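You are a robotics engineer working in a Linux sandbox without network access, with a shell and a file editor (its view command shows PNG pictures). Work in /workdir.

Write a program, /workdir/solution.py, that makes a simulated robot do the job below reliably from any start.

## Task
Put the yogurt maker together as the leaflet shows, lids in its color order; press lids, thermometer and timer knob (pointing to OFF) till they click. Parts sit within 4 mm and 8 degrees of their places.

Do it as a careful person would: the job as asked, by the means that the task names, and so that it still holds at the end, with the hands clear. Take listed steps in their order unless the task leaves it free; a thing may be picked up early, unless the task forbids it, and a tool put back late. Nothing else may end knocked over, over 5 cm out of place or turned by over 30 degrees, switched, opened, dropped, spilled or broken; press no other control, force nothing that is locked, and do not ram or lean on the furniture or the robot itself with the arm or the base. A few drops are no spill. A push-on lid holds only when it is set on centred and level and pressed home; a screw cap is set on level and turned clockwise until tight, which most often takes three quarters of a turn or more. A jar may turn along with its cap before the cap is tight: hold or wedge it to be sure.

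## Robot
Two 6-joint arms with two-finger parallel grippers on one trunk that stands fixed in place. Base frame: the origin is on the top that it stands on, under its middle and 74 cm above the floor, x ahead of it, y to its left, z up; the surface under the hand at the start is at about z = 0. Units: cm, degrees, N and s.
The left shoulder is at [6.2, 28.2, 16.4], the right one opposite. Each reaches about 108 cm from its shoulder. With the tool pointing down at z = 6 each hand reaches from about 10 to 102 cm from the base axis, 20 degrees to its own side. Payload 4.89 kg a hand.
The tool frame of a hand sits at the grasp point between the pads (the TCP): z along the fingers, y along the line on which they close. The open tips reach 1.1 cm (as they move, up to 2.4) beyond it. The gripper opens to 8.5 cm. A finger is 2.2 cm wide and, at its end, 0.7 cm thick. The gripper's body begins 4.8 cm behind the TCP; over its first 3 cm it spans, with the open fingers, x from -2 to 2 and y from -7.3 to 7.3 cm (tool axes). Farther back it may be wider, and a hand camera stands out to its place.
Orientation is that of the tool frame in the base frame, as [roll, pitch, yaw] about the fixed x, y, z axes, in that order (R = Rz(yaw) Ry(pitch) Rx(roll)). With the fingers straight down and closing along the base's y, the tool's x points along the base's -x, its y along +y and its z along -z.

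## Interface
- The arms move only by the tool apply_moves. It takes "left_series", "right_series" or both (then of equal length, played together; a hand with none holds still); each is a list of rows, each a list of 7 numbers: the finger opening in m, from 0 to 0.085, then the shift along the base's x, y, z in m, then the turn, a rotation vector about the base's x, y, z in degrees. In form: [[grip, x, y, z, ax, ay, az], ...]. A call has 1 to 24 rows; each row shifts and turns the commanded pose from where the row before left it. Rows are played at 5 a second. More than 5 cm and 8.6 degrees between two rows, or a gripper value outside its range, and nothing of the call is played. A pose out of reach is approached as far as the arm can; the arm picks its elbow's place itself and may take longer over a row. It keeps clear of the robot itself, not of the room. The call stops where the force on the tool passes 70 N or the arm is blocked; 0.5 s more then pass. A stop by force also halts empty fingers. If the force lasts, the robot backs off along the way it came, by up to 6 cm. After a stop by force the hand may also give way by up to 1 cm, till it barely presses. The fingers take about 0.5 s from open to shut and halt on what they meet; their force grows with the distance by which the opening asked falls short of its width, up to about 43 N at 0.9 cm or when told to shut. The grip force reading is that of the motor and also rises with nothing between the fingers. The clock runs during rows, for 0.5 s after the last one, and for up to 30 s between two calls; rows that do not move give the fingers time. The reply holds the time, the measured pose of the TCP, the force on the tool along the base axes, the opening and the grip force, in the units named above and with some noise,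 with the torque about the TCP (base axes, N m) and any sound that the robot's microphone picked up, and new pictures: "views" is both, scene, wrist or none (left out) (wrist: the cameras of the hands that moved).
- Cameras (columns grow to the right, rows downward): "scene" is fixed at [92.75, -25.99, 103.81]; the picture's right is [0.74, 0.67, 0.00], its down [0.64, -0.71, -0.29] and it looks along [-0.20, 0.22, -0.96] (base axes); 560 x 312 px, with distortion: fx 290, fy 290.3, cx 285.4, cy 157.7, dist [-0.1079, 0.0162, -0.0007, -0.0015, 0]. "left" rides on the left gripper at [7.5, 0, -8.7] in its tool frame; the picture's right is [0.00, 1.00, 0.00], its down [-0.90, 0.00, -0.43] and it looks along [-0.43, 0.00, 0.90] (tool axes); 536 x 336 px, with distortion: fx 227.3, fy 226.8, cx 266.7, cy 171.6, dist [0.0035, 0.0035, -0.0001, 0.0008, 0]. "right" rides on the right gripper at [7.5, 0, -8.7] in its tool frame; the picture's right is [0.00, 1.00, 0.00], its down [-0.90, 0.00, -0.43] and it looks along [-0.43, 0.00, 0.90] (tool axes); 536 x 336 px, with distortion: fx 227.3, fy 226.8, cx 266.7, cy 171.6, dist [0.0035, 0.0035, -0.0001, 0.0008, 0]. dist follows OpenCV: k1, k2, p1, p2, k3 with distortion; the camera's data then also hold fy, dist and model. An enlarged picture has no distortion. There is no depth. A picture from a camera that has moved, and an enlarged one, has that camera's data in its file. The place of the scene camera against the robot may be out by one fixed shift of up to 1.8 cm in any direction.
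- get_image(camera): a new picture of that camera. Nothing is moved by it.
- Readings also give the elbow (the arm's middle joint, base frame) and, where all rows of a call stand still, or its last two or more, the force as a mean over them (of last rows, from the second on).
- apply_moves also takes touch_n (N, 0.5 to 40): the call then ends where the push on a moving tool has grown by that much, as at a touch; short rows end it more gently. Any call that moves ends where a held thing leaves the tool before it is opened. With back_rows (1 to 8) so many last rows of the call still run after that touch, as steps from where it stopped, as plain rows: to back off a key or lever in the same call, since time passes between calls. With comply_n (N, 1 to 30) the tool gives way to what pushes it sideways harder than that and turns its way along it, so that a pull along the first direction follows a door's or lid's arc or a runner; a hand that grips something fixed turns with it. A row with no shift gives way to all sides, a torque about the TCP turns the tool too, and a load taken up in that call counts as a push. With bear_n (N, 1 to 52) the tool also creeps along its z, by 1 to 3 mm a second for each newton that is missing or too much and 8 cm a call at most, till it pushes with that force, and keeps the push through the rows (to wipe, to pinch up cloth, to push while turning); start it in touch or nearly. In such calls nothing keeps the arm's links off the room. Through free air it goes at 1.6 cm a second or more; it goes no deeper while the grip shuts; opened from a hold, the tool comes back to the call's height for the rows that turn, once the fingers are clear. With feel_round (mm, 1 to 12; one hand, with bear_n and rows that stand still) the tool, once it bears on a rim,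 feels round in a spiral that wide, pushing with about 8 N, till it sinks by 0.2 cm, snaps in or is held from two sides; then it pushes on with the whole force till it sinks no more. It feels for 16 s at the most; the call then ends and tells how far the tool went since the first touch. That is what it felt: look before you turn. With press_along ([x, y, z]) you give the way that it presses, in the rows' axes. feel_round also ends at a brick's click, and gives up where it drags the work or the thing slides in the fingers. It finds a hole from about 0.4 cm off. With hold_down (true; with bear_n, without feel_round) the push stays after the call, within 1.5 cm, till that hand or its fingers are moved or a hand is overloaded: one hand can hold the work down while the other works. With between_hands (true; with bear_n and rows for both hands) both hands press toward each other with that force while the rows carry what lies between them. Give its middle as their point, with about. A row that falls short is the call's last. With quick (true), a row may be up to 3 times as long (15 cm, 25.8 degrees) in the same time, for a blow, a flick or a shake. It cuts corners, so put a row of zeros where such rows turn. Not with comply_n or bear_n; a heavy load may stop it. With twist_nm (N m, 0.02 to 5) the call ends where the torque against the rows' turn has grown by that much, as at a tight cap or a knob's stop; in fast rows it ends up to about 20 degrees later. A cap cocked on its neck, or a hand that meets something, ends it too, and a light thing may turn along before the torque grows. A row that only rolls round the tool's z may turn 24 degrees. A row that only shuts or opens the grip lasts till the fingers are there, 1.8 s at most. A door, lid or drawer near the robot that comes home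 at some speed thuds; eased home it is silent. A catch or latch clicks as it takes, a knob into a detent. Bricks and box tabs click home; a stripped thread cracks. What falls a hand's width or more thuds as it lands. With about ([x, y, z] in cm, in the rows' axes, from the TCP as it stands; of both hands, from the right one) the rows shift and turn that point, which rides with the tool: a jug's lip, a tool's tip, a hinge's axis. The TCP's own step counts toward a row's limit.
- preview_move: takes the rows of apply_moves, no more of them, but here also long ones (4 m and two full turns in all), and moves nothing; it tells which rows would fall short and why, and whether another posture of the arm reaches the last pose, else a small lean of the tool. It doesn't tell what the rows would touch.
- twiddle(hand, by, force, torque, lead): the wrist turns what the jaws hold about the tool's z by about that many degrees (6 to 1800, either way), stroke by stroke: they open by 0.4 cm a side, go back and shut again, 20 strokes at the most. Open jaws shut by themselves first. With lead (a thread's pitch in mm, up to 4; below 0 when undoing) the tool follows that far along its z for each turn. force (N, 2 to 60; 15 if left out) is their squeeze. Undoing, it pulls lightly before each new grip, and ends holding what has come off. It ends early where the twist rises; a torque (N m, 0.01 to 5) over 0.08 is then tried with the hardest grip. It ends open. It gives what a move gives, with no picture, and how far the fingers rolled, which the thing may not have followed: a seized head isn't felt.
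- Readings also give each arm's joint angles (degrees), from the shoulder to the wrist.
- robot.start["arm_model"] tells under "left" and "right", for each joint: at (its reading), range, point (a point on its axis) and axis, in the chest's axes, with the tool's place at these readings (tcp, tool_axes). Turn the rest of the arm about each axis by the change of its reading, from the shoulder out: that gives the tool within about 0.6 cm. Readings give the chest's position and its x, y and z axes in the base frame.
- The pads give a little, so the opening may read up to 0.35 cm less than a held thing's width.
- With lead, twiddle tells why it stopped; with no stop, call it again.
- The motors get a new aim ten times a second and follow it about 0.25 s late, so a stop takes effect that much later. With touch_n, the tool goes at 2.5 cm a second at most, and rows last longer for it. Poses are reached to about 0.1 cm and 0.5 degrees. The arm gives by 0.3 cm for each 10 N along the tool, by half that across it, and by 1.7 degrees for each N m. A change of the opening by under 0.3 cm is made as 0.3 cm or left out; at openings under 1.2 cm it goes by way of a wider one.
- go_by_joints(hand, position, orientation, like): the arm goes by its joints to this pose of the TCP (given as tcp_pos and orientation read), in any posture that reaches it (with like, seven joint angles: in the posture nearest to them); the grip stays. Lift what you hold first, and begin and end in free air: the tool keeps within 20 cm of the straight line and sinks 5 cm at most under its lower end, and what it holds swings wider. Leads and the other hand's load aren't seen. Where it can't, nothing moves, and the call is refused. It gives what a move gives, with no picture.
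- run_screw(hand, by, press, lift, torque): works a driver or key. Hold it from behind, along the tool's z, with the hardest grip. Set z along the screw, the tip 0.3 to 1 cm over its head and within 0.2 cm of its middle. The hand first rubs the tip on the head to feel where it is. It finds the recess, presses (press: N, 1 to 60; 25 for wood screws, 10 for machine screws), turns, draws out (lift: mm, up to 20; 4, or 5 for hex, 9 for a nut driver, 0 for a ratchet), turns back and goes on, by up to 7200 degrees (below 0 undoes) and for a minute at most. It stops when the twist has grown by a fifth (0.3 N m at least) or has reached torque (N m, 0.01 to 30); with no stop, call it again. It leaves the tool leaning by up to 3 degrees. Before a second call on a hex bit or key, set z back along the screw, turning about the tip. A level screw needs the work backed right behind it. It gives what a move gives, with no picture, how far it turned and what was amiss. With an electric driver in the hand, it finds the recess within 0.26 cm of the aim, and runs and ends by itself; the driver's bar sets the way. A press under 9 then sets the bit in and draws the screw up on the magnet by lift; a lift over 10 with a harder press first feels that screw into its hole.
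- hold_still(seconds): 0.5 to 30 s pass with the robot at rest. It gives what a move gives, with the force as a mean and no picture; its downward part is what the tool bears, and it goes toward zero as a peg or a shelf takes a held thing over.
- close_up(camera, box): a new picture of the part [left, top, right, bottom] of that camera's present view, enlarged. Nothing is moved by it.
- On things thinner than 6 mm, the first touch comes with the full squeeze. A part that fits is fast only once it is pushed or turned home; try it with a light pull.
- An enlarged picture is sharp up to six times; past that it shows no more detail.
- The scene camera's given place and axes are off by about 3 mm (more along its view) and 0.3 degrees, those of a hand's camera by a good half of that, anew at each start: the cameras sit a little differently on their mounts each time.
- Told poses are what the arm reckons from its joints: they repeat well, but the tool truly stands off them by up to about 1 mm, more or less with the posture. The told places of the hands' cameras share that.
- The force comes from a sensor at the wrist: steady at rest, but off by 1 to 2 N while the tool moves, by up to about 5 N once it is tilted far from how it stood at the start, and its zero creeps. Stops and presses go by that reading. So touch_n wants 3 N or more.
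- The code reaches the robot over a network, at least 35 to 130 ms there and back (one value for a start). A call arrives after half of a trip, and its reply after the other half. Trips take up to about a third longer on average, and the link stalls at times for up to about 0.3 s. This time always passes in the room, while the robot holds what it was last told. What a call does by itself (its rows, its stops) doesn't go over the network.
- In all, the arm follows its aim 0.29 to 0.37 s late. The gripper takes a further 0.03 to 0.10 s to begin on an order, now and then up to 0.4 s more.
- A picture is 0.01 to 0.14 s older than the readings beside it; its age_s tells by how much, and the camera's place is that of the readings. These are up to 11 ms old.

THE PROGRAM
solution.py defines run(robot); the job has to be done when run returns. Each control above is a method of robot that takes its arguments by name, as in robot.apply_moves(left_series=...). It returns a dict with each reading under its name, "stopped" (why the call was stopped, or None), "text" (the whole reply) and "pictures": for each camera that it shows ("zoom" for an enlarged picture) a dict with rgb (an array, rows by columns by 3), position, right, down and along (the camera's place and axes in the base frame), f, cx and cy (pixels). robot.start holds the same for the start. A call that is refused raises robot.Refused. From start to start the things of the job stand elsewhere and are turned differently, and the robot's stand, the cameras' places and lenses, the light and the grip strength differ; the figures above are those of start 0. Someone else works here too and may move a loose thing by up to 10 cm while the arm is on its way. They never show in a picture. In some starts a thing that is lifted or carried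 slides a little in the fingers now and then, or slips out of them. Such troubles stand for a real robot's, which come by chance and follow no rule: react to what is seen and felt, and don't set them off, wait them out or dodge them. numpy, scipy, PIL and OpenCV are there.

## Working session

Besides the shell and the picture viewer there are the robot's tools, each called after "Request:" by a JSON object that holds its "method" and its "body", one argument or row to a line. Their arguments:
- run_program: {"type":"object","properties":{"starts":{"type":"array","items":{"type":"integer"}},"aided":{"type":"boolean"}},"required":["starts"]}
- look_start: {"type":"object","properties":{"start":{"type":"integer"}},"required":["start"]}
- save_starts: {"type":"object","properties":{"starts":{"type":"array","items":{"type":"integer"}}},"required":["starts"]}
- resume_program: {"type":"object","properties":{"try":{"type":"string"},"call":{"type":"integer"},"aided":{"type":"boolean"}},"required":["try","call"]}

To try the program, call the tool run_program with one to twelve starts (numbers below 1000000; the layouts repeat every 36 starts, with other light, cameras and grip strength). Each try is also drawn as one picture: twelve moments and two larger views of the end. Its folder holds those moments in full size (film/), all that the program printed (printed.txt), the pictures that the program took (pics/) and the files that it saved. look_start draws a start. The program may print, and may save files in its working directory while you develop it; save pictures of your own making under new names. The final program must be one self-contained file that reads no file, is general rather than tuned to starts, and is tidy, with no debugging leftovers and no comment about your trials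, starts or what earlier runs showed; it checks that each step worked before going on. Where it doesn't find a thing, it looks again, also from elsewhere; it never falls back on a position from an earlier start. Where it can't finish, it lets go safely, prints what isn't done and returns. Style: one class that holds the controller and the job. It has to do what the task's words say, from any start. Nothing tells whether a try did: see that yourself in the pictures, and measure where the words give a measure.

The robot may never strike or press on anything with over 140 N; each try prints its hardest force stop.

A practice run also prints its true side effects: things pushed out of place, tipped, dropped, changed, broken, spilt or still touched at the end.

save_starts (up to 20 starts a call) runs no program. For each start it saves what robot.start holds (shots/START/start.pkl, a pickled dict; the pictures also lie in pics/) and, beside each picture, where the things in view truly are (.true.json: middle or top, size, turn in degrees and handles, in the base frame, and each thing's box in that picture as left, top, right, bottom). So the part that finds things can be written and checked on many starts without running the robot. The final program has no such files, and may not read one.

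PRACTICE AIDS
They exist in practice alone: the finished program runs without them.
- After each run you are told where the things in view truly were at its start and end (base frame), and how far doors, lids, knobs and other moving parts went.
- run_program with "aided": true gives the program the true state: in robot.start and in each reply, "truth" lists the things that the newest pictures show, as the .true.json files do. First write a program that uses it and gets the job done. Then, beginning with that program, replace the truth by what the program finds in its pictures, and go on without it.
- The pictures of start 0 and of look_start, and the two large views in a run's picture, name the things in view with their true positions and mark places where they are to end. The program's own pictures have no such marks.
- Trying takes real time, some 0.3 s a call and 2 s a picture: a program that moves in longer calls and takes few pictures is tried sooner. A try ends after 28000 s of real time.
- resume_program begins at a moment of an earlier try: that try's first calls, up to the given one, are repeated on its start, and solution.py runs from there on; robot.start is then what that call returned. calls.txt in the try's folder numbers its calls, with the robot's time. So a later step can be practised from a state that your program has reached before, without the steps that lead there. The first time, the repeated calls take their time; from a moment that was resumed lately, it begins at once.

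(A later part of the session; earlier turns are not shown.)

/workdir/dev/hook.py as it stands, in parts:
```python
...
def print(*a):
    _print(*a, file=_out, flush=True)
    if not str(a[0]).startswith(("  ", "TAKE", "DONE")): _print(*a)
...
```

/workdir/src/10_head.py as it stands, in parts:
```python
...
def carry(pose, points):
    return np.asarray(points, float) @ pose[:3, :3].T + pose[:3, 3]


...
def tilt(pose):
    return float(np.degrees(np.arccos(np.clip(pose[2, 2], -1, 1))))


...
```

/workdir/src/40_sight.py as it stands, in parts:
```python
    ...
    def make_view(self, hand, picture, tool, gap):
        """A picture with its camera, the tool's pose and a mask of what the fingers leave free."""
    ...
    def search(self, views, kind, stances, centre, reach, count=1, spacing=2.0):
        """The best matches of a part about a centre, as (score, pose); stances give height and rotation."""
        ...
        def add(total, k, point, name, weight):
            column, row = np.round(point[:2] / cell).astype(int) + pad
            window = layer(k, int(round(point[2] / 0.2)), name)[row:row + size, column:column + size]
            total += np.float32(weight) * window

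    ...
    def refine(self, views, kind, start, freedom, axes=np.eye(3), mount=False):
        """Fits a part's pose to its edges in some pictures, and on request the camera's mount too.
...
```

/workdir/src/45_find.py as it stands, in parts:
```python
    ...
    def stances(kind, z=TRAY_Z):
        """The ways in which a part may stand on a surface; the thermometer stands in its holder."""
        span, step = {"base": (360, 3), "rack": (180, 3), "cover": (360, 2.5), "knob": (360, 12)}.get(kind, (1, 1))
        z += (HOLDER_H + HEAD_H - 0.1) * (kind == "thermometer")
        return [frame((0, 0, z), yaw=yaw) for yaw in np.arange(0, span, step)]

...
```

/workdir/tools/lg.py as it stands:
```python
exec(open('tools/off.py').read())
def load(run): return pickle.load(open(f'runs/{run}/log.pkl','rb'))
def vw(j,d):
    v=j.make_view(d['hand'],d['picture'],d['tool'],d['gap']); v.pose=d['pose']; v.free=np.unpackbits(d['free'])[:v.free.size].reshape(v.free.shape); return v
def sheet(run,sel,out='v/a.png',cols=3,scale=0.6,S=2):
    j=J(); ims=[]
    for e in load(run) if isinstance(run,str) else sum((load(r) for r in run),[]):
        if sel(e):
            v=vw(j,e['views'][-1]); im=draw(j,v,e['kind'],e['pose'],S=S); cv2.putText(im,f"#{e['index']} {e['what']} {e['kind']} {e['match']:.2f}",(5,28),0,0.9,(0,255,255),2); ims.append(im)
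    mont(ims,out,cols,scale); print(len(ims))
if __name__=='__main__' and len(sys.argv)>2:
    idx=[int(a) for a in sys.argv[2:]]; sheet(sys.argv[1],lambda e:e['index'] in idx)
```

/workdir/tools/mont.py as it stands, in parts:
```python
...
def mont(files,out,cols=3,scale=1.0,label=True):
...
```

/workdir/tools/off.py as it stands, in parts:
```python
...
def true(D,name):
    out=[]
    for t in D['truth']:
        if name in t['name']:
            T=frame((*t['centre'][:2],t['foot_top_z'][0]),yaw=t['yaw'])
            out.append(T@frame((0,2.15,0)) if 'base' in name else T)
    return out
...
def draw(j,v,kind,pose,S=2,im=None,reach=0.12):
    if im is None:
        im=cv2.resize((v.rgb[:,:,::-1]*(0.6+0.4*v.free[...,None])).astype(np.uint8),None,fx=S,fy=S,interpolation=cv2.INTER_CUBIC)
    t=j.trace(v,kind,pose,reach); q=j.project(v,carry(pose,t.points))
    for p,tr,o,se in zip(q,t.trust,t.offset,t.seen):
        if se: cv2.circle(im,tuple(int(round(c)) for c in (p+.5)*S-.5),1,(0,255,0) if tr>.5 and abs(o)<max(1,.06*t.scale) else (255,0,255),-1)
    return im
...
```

```bash
cd /workdir && cat > tools/t17.py <<'EOF'
exec(open('tools/lg.py').read().split("if __name__")[0])
L=load('027_start22')
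seen=set()
for e in L:
    if e['kind']=='jar' and e['index'] not in seen and len(e['views'])>=2:
        T=[t for t in (e['views'][-1]['truth'] or []) if 'yogurt jar' in t['name'] and t['tilt']>3]
        seen.add(e['index'])
        print(e['index'],e['what'],len(e['views']),e['pose'][:3,3],[(t['centre'],t['tilt']) for t in T])
EOF
python3 tools/t17.py; grep -v "^  " runs/027_start22/log.txt | cut -c1-160 | head -70
```

```text
10 search-survey 2 [ 50.82 -39.28   0.5 ] []
31 search-survey 2 [ 50.93 -47.26   0.5 ] []
46 search-sight 3 [ 55.89 -21.14   2.9 ] [([57.9, -28.1, 4.4], 17)]
48 search-survey 2 [ 51.06 -47.24   0.5 ] [([57.9, -28.1, 4.4], 17)]
52 search-sight 3 [ 56.01 -20.89   2.9 ] [([57.9, -28.1, 4.4], 17)]
56 search-sight 3 [ 56.19 -52.74   2.9 ] [([57.9, -28.1, 4.4], 17)]
60 search-sight 3 [ 57.81 -28.99   0.5 ] [([57.9, -28.1, 4.4], 17)]
63 search-sight 3 [ 29.44 -22.86   2.9 ] [([57.9, -28.1, 4.4], 17)]
76 search-survey 2 [ 54.3 -33.4   0.5] [([57.9, -28.1, 4.4], 17)]
80 search-sight 3 [ 57.8  -29.03   0.5 ] [([57.9, -28.1, 4.4], 17)]
83 search-sight 3 [ 69.8  -54.28   2.9 ] [([57.9, -28.1, 4.4], 17)]
86 search-sight 3 [ 66.17 -27.03   2.9 ] [([58.0, -28.1, 4.4], 17)]
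89 search-sight 3 [ 35.3 -28.9   2.9] [([58.0, -28.1, 4.4], 17)]
98 search-sight 3 [ 51.32 -19.42   2.9 ] [([58.0, -28.1, 4.4], 17)]
113 search-survey 2 [ 58.93 -47.27   0.5 ] [([58.1, -28.2, 4.4], 16)]
118 search-sight 3 [ 58.06 -29.02   0.5 ] [([58.1, -28.2, 4.4], 16)]
120 search-survey 2 [ 58.91 -47.13   0.5 ] [([58.1, -28.2, 4.4], 16)]
124 search-sight 3 [ 58.04 -29.01   0.5 ] [([58.1, -28.2, 4.4], 16)]
127 search-sight 3 [ 65.54 -43.63   2.9 ] [([58.2, -28.2, 4.4], 16)]
130 search-sight 3 [ 56.41 -52.88   2.9 ] [([58.2, -28.2, 4.4], 16)]
133 search-sight 3 [ 64.41 -54.38   2.9 ] [([58.3, -28.2, 4.4], 16)]
141 search-survey 2 [ 59.08 -47.29   0.5 ] [([58.3, -28.2, 4.4], 16)]
145 search-sight 3 [ 58.2  -29.16   0.5 ] [([58.3, -28.2, 4.4], 16)]
148 search-sight 3 [ 65.7  -52.16   2.9 ] [([58.3, -28.3, 4.4], 16)]
151 search-sight 3 [ 66.2  -27.04   2.9 ] [([58.4, -28.3, 4.4], 16)]
154 search-sight 3 [ 36.2  -29.66   2.9 ] [([58.4, -28.3, 4.4], 16)]
168 search-survey 2 [ 58.54 -29.13   0.5 ] [([58.7, -50.9, 2.9], 90), ([58.5, -28.3, 4.4], 15)]
171 search-sight 3 [ 58.67 -47.51   2.9 ] [([58.7, -50.9, 2.9], 90), ([58.5, -28.3, 4.4], 15)]
176 search-sight 3 [ 58.42 -29.13   0.5 ] [([58.7, -50.9, 2.9], 90), ([58.5, -28.3, 4.4], 15)]
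178 search-survey 2 [ 58.67 -29.13   0.5 ] [([58.7, -50.9, 2.9], 90), ([58.5, -28.3, 4.4], 15)]
181 search-sight 3 [ 58.67 -47.51   2.9 ] [([58.7, -50.9, 2.9], 90), ([58.5, -28.3, 4.4], 15)]
184 search-sight 3 [ 64.3  -28.63   2.9 ] [([58.7, -50.9, 2.9], 90), ([58.5, -28.3, 4.4], 15)]
187 search-sight 3 [ 39.92 -25.26   2.9 ] [([58.7, -50.9, 2.9], 90), ([58.5, -28.3, 4.4], 15)]
191 search-sight 3 [ 58.42 -29.13   0.5 ] [([58.7, -50.9, 2.9], 90), ([58.5, -28.3, 4.4], 15)]
195 search-sight 3 [ 58.72 -47.46   2.9 ] [([58.7, -50.9, 2.9], 90), ([58.5, -28.3, 4.4], 15)]
200 search-sight 3 [ 49.88 -36.91   2.9 ] [([53.3, -36.8, 2.9], 90), ([58.6, -28.4, 4.3], 15)]
204 search-sight 3 [ 49.99 -36.83   2.9 ] [([53.5, -36.8, 2.9], 90), ([58.8, -28.5, 4.3], 15)]
208 search-sight 3 [ 50.25 -36.97   2.9 ] [([53.7, -36.9, 2.9], 90), ([59.0, -28.6, 4.3], 15)]
212 search-sight 3 [ 50.23 -36.87   2.9 ] [([53.7, -36.9, 2.9], 90), ([59.0, -28.6, 4.3], 15)]
TAKE knob c27 t=61.6 yaw 85 lean 0 room 1.94
SPIRAL c48 ["right joints allow a turn about the tool's z of: [160.0, -180.0]", 'the right tool went since the first touch: [-0.25, -0.08, -0.74]', 'stopped in 
STOP c48 95.3 stopped in row 3 (right hand): it sank and bears again, or is held from two sides; the commanded pose is now the measured one
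DONE knob c65 t=116.8 in base [  7.4  -10.64   3.84]
TAKE rack c69 t=124.0 yaw -89 lean 0 room 3.14
SLID rack c82 [0.14 0.04 0.07] [ 0.   -0.    0.05] gap 2.67
DONE rack c89 t=160.4 in base [0.07 0.02 2.16]
TAKE jar c91 t=165.5 yaw -40 lean 0 room 1.22
STAGED drop of jar c101
Trying again: the jar slipped out of the fingers
NOT SIGHTED jar c106
TAKE jar c115 t=205.6 yaw 40 lean 0 room 1.26
DONE jar c137 t=234.3 in base [-7.04  3.86  2.19]
TAKE jar c139 t=238.3 yaw -40 lean 0 room 1.24
HEARD c148 252.4 ['heard: thud']
STAGED drop of jar c148
Trying again: the jar slipped out of the fingers
NOT SIGHTED jar c159
NOT SIGHTED jar c173
NOT SIGHTED jar c181
NOT SIGHTED jar c189
NOT SIGHTED jar c196
TAKE jar c200 t=378.6 yaw -40 lean 0 room 1.32
DONE jar c223 t=410.5 in base [-7.14 -3.75  2.23]
TAKE jar c225 t=413.4 yaw -40 lean 0 room 1.28
Trying again: the jar is not where it was
NOT SIGHTED jar c232
NOT SIGHTED jar c245
NOT SIGHTED jar c252
NOT SIGHTED jar c259
NOT SIGHTED jar c266
TAKE jar c270 t=519.1 yaw 0 lean 0 room 4.13
HEARD c283 537.9 ['heard: thud']
STAGED drop of jar c283
Trying again: the jar slipped out of the fingers
TAKE jar c296 t=560.5 yaw 3 lean 0 room -1.97
Trying again: the jar is not where it was
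TAKE jar c305 t=578.5 yaw 0 lean 0 room 3.63
DONE jar c325 t=607.8 in base [0.09 3.89 2.21]
TAKE jar c327 t=611.6 yaw 0 lean 0 room 9.00
HEARD c340 631.4 ['heard: thud']
STAGED drop of jar c340
Trying again: the jar slipped out of the fingers
NOT SIGHTED jar c345
NOT SIGHTED jar c360
NOT SIGHTED jar c374
NOT SIGHTED jar c381
NOT SIGHTED jar c388
NOT SIGHTED jar c395
TAKE jar c399 t=773.8 yaw 0 lean 0 room 2.76
STOP c408 787.5 stopped in row 5 (right hand): the held thing left the tool; the commanded pose is now the measured one
Trying again: the jar slipped out of the fingers
NOT SIGHTED jar c414
NOT SIGHTED jar c427
NOT SIGHTED jar c434
NOT SIGHTED jar c441
NOT SIGHTED jar c448
TAKE jar c452 t=894.3 yaw 0 lean 0 room 3.01
DONE jar c474 t=925.9 in base [-0.05 -3.89  2.22]
TAKE jar c476 t=930.4 yaw 0 lean 0 room 9.00
HEARD c485 944.7 ['heard: thud']
STAGED drop of jar c485
Trying again: the jar slipped out of the fingers
NOT SIGHTED jar c490
NOT SIGHTED jar c512
NOT SIGHTED jar c532
NOT SIGHTED jar c539
NOT SIGHTED jar c547
TAKE jar c555 t=1119.8 yaw -91 lean 0 room 9.00
TAKE jar c578 t=1171.3 yaw -0 lean 45 room 5.69
```

```bash
cd /workdir && cat > tools/t18.py <<'EOF'
exec(open('tools/lg.py').read().split("if __name__")[0])
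j=J(); L=load('027_start22')
seen=set(); ims=[]
for e in L:
    if e['kind']=='jar' and e['index'] not in seen and e['index'] in (60,80,118,124,145,176,191,48,76,113,120,141,168):
        seen.add(e['index']); V=[vw(j,d) for d in e['views']]
        for v in V: v.free=j.make_view(v.hand,e['views'][V.index(v) if False else [id(x) for x in V].index(id(v))]['picture'],v.tool,v.gap).free
        T=[t for t in e['views'][-1]['truth'] if 'yogurt jar' in t['name'] and 3<t['tilt']<40][0]
        s,g=j.search(V,'jar',j.stances('jar'),np.array(T['centre']),3.5)[0]
        f0=j.refine(V,'jar',g,(.5,.5,0,0,0,0))
        out=f"{e['index']} n{len(V)} s{s:.2f} m0 {f0.match:.2f}"
        for fr in ((.9,.9,.8,20,20,0),(1.2,1.2,.8,20,20,0)):
            t=time.time(); f=j.refine(V,'jar',f0.pose,fr); f2=j.refine(V,'jar',f.pose,fr);  f3=j.refine(V,'jar',f.pose,np.array(fr)/3)
            out+=f" | m {f.match:.2f} {f2.match:.2f} {f3.match:.2f} tilt {tilt(f.pose):.1f} {tilt(f2.pose):.1f} {tilt(f3.pose):.1f} err {carry(f3.pose,(0,0,3.4))-T['centre']} {time.time()-t:.1f}s"
        print(out,T['tilt'])
        if e['index'] in (60,176):
            ims+=[draw(j,v,'jar',f3.pose) for v in V]
mont(ims,'v/a.png',3,0.55)
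EOF
python3 tools/t18.py
```

```text
48 n2 s0.38 m0 0.39 | m 0.69 0.70 0.70 tilt 16.6 16.6 16.5 err [-0.03 -0.02 -0.13] 0.5s | m 0.67 0.71 0.68 tilt 15.8 16.5 17.2 err [ 0.01  0.01 -0.13] 0.4s 17
60 n3 s0.66 m0 0.31 | m 0.93 0.93 0.93 tilt 16.5 16.5 16.5 err [-0.05 -0.02 -0.05] 0.6s | m 0.93 0.94 0.93 tilt 16.5 16.5 16.5 err [-0.05 -0.02 -0.05] 0.6s 17
76 n2 s0.57 m0 0.46 | m 0.70 0.69 0.69 tilt 18.2 18.4 18.4 err [ 1.02 -0.61 -0.06] 0.4s | m 0.71 0.72 0.70 tilt 19.1 18.9 20.4 err [ 1.04 -0.61 -0.14] 0.4s 17
80 n3 s0.62 m0 0.32 | m 0.92 0.92 0.92 tilt 16.5 16.4 16.5 err [-0.03 -0.04 -0.03] 0.6s | m 0.91 0.92 0.92 tilt 16.4 16.4 16.5 err [-0.03 -0.04 -0.03] 0.7s 17
113 n2 s0.75 m0 0.70 | m 0.70 0.74 0.74 tilt 12.8 15.6 15.6 err [-0.07 -0.05  0.2 ] 0.4s | m 0.70 0.74 0.73 tilt 11.4 15.7 16.4 err [-0.06 -0.04  0.03] 0.6s 16
118 n3 s0.64 m0 0.36 | m 0.93 0.92 0.93 tilt 16.0 15.9 16.0 err [-0.03  0.02 -0.03] 0.6s | m 0.93 0.92 0.93 tilt 16.0 15.9 16.0 err [-0.03  0.02 -0.03] 0.6s 16
120 n2 s0.36 m0 0.45 | m 0.69 0.75 0.71 tilt 23.3 25.1 21.3 err [-1.29 -0.17  0.55] 0.5s | m 0.75 0.76 0.75 tilt 24.5 20.0 24.5 err [-0.49  0.35  0.03] 0.5s 16
124 n3 s0.63 m0 0.40 | m 0.92 0.92 0.92 tilt 15.8 15.7 15.8 err [-0.02 -0.01 -0.01] 0.7s | m 0.92 0.92 0.93 tilt 15.8 15.7 15.7 err [-0.02 -0.01 -0.01] 0.8s 16
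141 n2 s0.59 m0 0.53 | m 0.82 0.83 0.81 tilt 15.6 15.0 15.5 err [-0.07 -0.09 -0.03] 0.4s | m 0.69 0.65 0.70 tilt 13.8 11.9 13.3 err [ 0.73 -0.76 -0.27] 0.4s 16
145 n3 s0.66 m0 0.38 | m 0.58 0.92 0.92 tilt 15.3 15.5 15.5 err [-0.05 -0.08 -0.05] 0.7s | m 0.92 0.92 0.92 tilt 15.5 15.4 15.5 err [-0.05 -0.08 -0.05] 0.7s 16
168 n2 s0.72 m0 0.57 | m 0.76 0.76 0.76 tilt 15.3 15.4 15.4 err [-0.05 -0.06 -0.06] 0.4s | m 0.73 0.76 0.76 tilt 15.2 15.4 15.3 err [-0.04 -0.05 -0.07] 0.5s 15
176 n3 s0.68 m0 0.37 | m 0.55 0.93 0.93 tilt 14.7 15.0 15.0 err [-0.05 -0.06 -0.09] 0.8s | m 0.94 0.93 0.94 tilt 15.0 15.0 15.0 err [-0.05 -0.06 -0.09] 0.6s 15
191 n3 s0.67 m0 0.37 | m 0.93 0.93 0.93 tilt 14.8 14.8 14.8 err [-0.04 -0.08 -0.07] 0.6s | m 0.93 0.92 0.93 tilt 14.8 14.8 14.8 err [-0.04 -0.08 -0.07] 0.7s 15
```

```bash
cd /workdir && ls runs/027_start22/ runs/027_start22/film | head -40; ls runs | grep 006; cat runs/006*/printed.txt | cut -c1-260 | tail -12; cat tools/arm2.py | head -60
```

```text
runs/027_start22/:
calls.txt
film
film.png
log.pkl
log.txt
pics
printed.txt
solution.py
states.pkl

runs/027_start22/film:
00_0s.png
01_43s.png
02_90s.png
03_131s.png
04_187s.png
05_298s.png
06_421s.png
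07_654s.png
08_774s.png
09_909s.png
10_1127s.png
11_1271s.png
006_start10
stops so far: 1, the hardest at 100 N
stopped in row 10 (right hand): the force on the tool changed by as much as was asked; the commanded pose now lies on the row's line, as far along as the tool got
 94.5 left [60.87, 3.23, 17.99] [180.0, 0.1, 180.0] F [-0.6, -0.3, 0.6] T [0.04, -0.07, 0.01] gap 8.52 0.2 J [23.8, 26.0, 0.0, 82.5, 108.5, 90.0, 23.7]
 97.8 left [60.85, 3.2, 17.96] [-179.9, 0.0, 89.9] F [0.1, -0.6, 0.4] T [0.09, 0.03, 0.0] gap 8.52 0.0 J [23.8, 26.0, 0.0, 82.4, 108.4, 89.9, -66.3]
 100.5 left [60.92, 3.23, 18.06] [179.8, -0.1, 30.3] F [-0.4, 0.1, 0.7] T [0.01, -0.06, 0.0] gap 8.52 0.1 J [23.7, 25.9, 0.0, 82.6, 108.8, 90.0, -126.0]
 108.2 left [60.89, 3.21, 18.04] [-179.9, 0.0, -90.1] F [-0.3, -0.7, 0.6] T [0.11, -0.05, 0.01] gap 8.52 0.0 J [23.8, 26.0, 0.0, 82.4, 108.6, 90.0, 113.6]
 110.7 left [61.03, 3.4, 17.99] [179.5, -0.1, -28.2] F [-0.5, -0.5, 0.3] T [0.06, -0.07, -0.01] gap 8.52 0.1 J [23.4, 26.0, 0.0, 82.5, 108.5, 89.5, 175.2]
 117.5 left [53.21, 39.12, 16.42] [179.9, 0.2, -179.7] F [-0.2, -0.4, 0.9] T [0.06, -0.03, 0.03] gap 8.52 0.0 J [-12.9, 0.8, 0.0, 117.1, 118.1, 90.1, -12.6]
 122.7 left [54.34, 52.0, 15.5] [-179.7, 44.7, 90.5] F [-1.5, -0.3, -0.6] T [-0.02, -0.19, 0.17] gap 8.52 0.1 J [-43.2, 15.2, 0.0, 103.9, 85.0, 59.1, -142.6]
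 124.0 left [54.25, 52.51, 14.44] [179.6, 44.9, 89.5] F [-1.9, -0.2, -0.4] T [0.0, -0.23, 0.2] gap 8.52 0.0 J [-43.7, 16.3, 0.0, 104.3, 86.0, 59.3, -143.8]
 126.2 left [72.32, 57.0, 10.57] [-179.7, 45.3, 90.2] F [-1.3, 0.2, -1.1] T [-0.1, -0.16, 0.13] gap 8.52 0.1 J [-36.3, 41.2, 0.0, 72.2, 82.5, 55.2, -136.2]
 128.5 left [75.04, 41.8, 14.06] [179.7, -0.1, 89.9] F [-0.7, 0.2, 0.8] T [-0.03, -0.09, 0.01] gap 8.52 0.1 J [-11.0, 30.1, 0.0, 82.3, 112.8, 90.1, -101.1]
import sys; sys.path.insert(0,'tools')
from armclear import L,truth,np
Z=np.array([0,0,1.])
def caps(side,p,back):
    b=np.array([6.0,42*side,16.4]); W=p+24.2*back; d=W[:2]-b[:2]; r=np.hypot(*d); a=np.arctan2(d[1],d[0])+side*np.arcsin(13.3/r)
    e=np.array([np.cos(a),np.sin(a),0]); n=side*np.array([np.sin(a),-np.cos(a),0])
    ax=np.cross(np.cross(Z,e),back); ax/=np.linalg.norm(ax); P=W-10*ax-13.3*n
    rad,h=(P-b)@e,P[2]-16.4; D=np.hypot(rad,h)
    el=np.arctan2(h,rad)+np.arccos(min(1,(42.5**2+D*D-39.2**2)/(2*42.5*D))); E=b+42.5*(np.cos(el)*e+np.sin(el)*Z)
    return {'sh':(b+8*n,b+15.5*n,6.0),'up':(b+13.8*n,E+13.8*n,5.0),'el':(E+15.5*n,E,6.0),'fo':(E+.7*n,P+.7*n,4.0),'w1':(P-2*n,P+15*n,4.0),'w2':(P+13.3*n,W+2*ax,4.0),'w3':(W+2*back,p+8*back,4.2)},D,90-np.degrees(el)
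def back(heading,lean): h,l=np.radians([heading,lean]); return np.array([np.cos(h)*np.sin(l),np.sin(h)*np.sin(l),np.cos(l)])
def clear(B,side,p,bk,push=True):
    """forward shift of the board needed to be free (negative: room)"""
    u,v=np.meshgrid(np.linspace(0,1,43),np.linspace(0,1,30)); P=B[3]+u.reshape(-1,1)*(B[2]-B[3])+v.reshape(-1,1)*(B[0]-B[3])
    C,D,j2=caps(side,np.array(p,float),bk)
    def room(P,keys):
        out={}
        for k in keys:
            a,b,r=C[k]; t=np.clip((P-a)@(b-a)/((b-a)@(b-a)),0,1); out[k]=np.linalg.norm(P-a-t[:,None]*(b-a),axis=1).min()-r
        return min(out.values())
    hit=[s for s in np.arange(0,20,.5) if room(P+(s,0,0),('sh','up'))<0]
    return (hit[-1]+.5 if hit and hit[0]==0 else 0), room(P,('el','fo','w1','w2','w3')), D
def well(s):
    b=[t for t in truth(s) if 'maker base' in t['name']][0]; a=np.radians(b['yaw']); return np.array(b['centre'][:2])+2.15*np.array([-np.sin(a),np.cos(a)])
WELL={s:well(s) for s in L}
def report(name,side,off,z,h,l,only=None):
    R={s:clear(L[s],side,(*(WELL[s]+off),z),back(h,l)) for s in (only or L)}
    P=np.array([r[0] for r in R.values()])
    print(f"{name:10s} off {off} head {h} lean {l}: push max {P.max():.1f} mean {P.mean():.2f} n>3 {(P>3).sum()} | wrist room {min(r[1] for r in R.values()):.1f} Dmin {min(r[2] for r in R.values()):.0f} Dmax {max(r[2] for r in R.values()):.0f}")
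if __name__=='__main__':
    report('knob',-1,(8,-42),3.3,0,0); report('jar',-1,(9,-36),6.3,0,0); report('tray',-1,(5,-28),6.3,0,0)
    for off in ((5,-28),(-6,-28),(12,-28),(-6,-22),(12,-23)):
        for h,l in ((0,45),(0,30),(180,45),(180,60),(90,45),(-90,45),(-90,30),(45,45),(225,45),(135,45),(-45,45)): report('jar',-1,off,4,h,l)
    ly=[0,1,2,9,11,12,14,19,21,26,30,35]
    report('th pick',1,(10,42),3.5,0,0,ly)
    for h in (90,0,-45,180,135,225,-90): report('th',1,(7,28),3,h,45,ly)
```

View /workdir/start0/pics/000_scene.png

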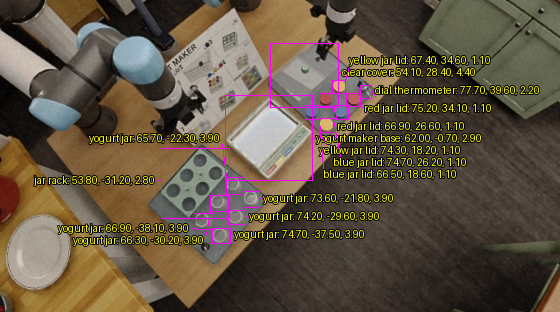

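```bash
cd /workdir && grep -n -B4 -A3 "70 N\|passed\|blocked" runs/006_start10/printed.txt | cut -c1-230 | head -30; python3 - <<'EOF'
import json,glob
for s in (0,10,22,5,15,17,24):
    f=glob.glob(f'/workdir/shots/{s}/**/*scene*.true.json',recursive=True)
    if not f: continue
    T=json.load(open(f[0])); T=T if isinstance(T,list) else T.get('things',T)
    print(s,[(t['name'],t['centre'],t.get('size')) for t in T if not any(w in t['name'] for w in ('jar','lid','cover','thermo'))])
EOF
```

```text
2- 7.3 right [60.87, 3.19, 18.04] [179.8, 0.1, -90.1] F [0.0, -0.3, 0.1] T [0.04, -0.02, 0.0] gap 8.52 0.1 J [28.6, 31.2, 0.0, 74.2, 105.4, 89.9, -61.4]
3- 10.1 right [60.88, 3.2, 18.03] [-179.9, 0.1, -29.8] F [-0.5, -0.2, 0.2] T [0.03, -0.09, 0.01] gap 8.52 0.1 J [28.5, 31.2, 0.0, 74.4, 105.6, 89.8, -121.6]
4- 17.7 right [60.87, 3.17, 17.99] [-179.9, -0.1, 90.2] F [0.1, -0.2, 0.0] T [0.02, 0.0, 0.02] gap 8.52 0.1 J [28.5, 31.3, 0.0, 74.3, 105.5, 89.9, 118.4]
5- 20.1 right [60.94, 3.04, 17.96] [-179.8, 0.0, 33.2] F [-0.3, 0.2, 0.2] T [-0.04, -0.03, 0.0] gap 8.52 0.0 J [28.4, 31.2, 0.0, 74.5, 105.7, 89.8, 175.2]
6:STOP stopped in row 6 (right hand): the force on the tool passed its limit at 100 N (the readings are from after the stop); the commanded pose is now the measured one
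7- 43.0 right [72.25, -47.73, 13.98] [179.9, 25.5, -89.9] F [-0.5, 0.6, 0.1] T [-0.05, -0.1, -0.08] gap 8.52 0.0 J [-25.0, 29.8, 0.0, 83.5, 101.8, 67.0, -117.4]
8- 45.2 right [66.01, -45.79, 13.18] [179.8, 45.5, -120.2] F [-0.9, 0.5, -0.5] T [0.02, -0.15, -0.19] gap 8.52 0.2 J [-34.2, 18.6, 0.0, 112.5, 126.6, 44.7, -96.0]
9- 47.7 right [72.24, -41.93, 14.4] [-179.9, -0.1, -89.8] F [0.0, -0.4, 0.1] T [0.05, -0.02, -0.01] gap 8.52 0.1 J [-11.6, 26.5, 0.0, 87.4, 114.0, 90.1, -101.8]
0 [('yogurt maker base', [62.0, -0.7, 2.9], [24.0, 21.3, 5.7])]
10 [('yogurt maker base', [60.9, 3.2, 2.9], [24.0, 21.3, 5.7])]
22 [('yogurt maker base', [52.5, -11.8, 2.9], [24.0, 21.3, 5.7])]
5 [('yogurt maker base', [58.5, 4.9, 2.9], [24.0, 21.3, 5.7])]
15 [('yogurt maker base', [48.0, 3.5, 2.9], [24.0, 21.3, 5.7])]
17 [('yogurt maker base', [52.0, 8.9, 2.9], [24.0, 21.3, 5.7])]
24 [('yogurt maker base', [48.8, -2.3, 2.9], [24.0, 21.3, 5.7])]
```

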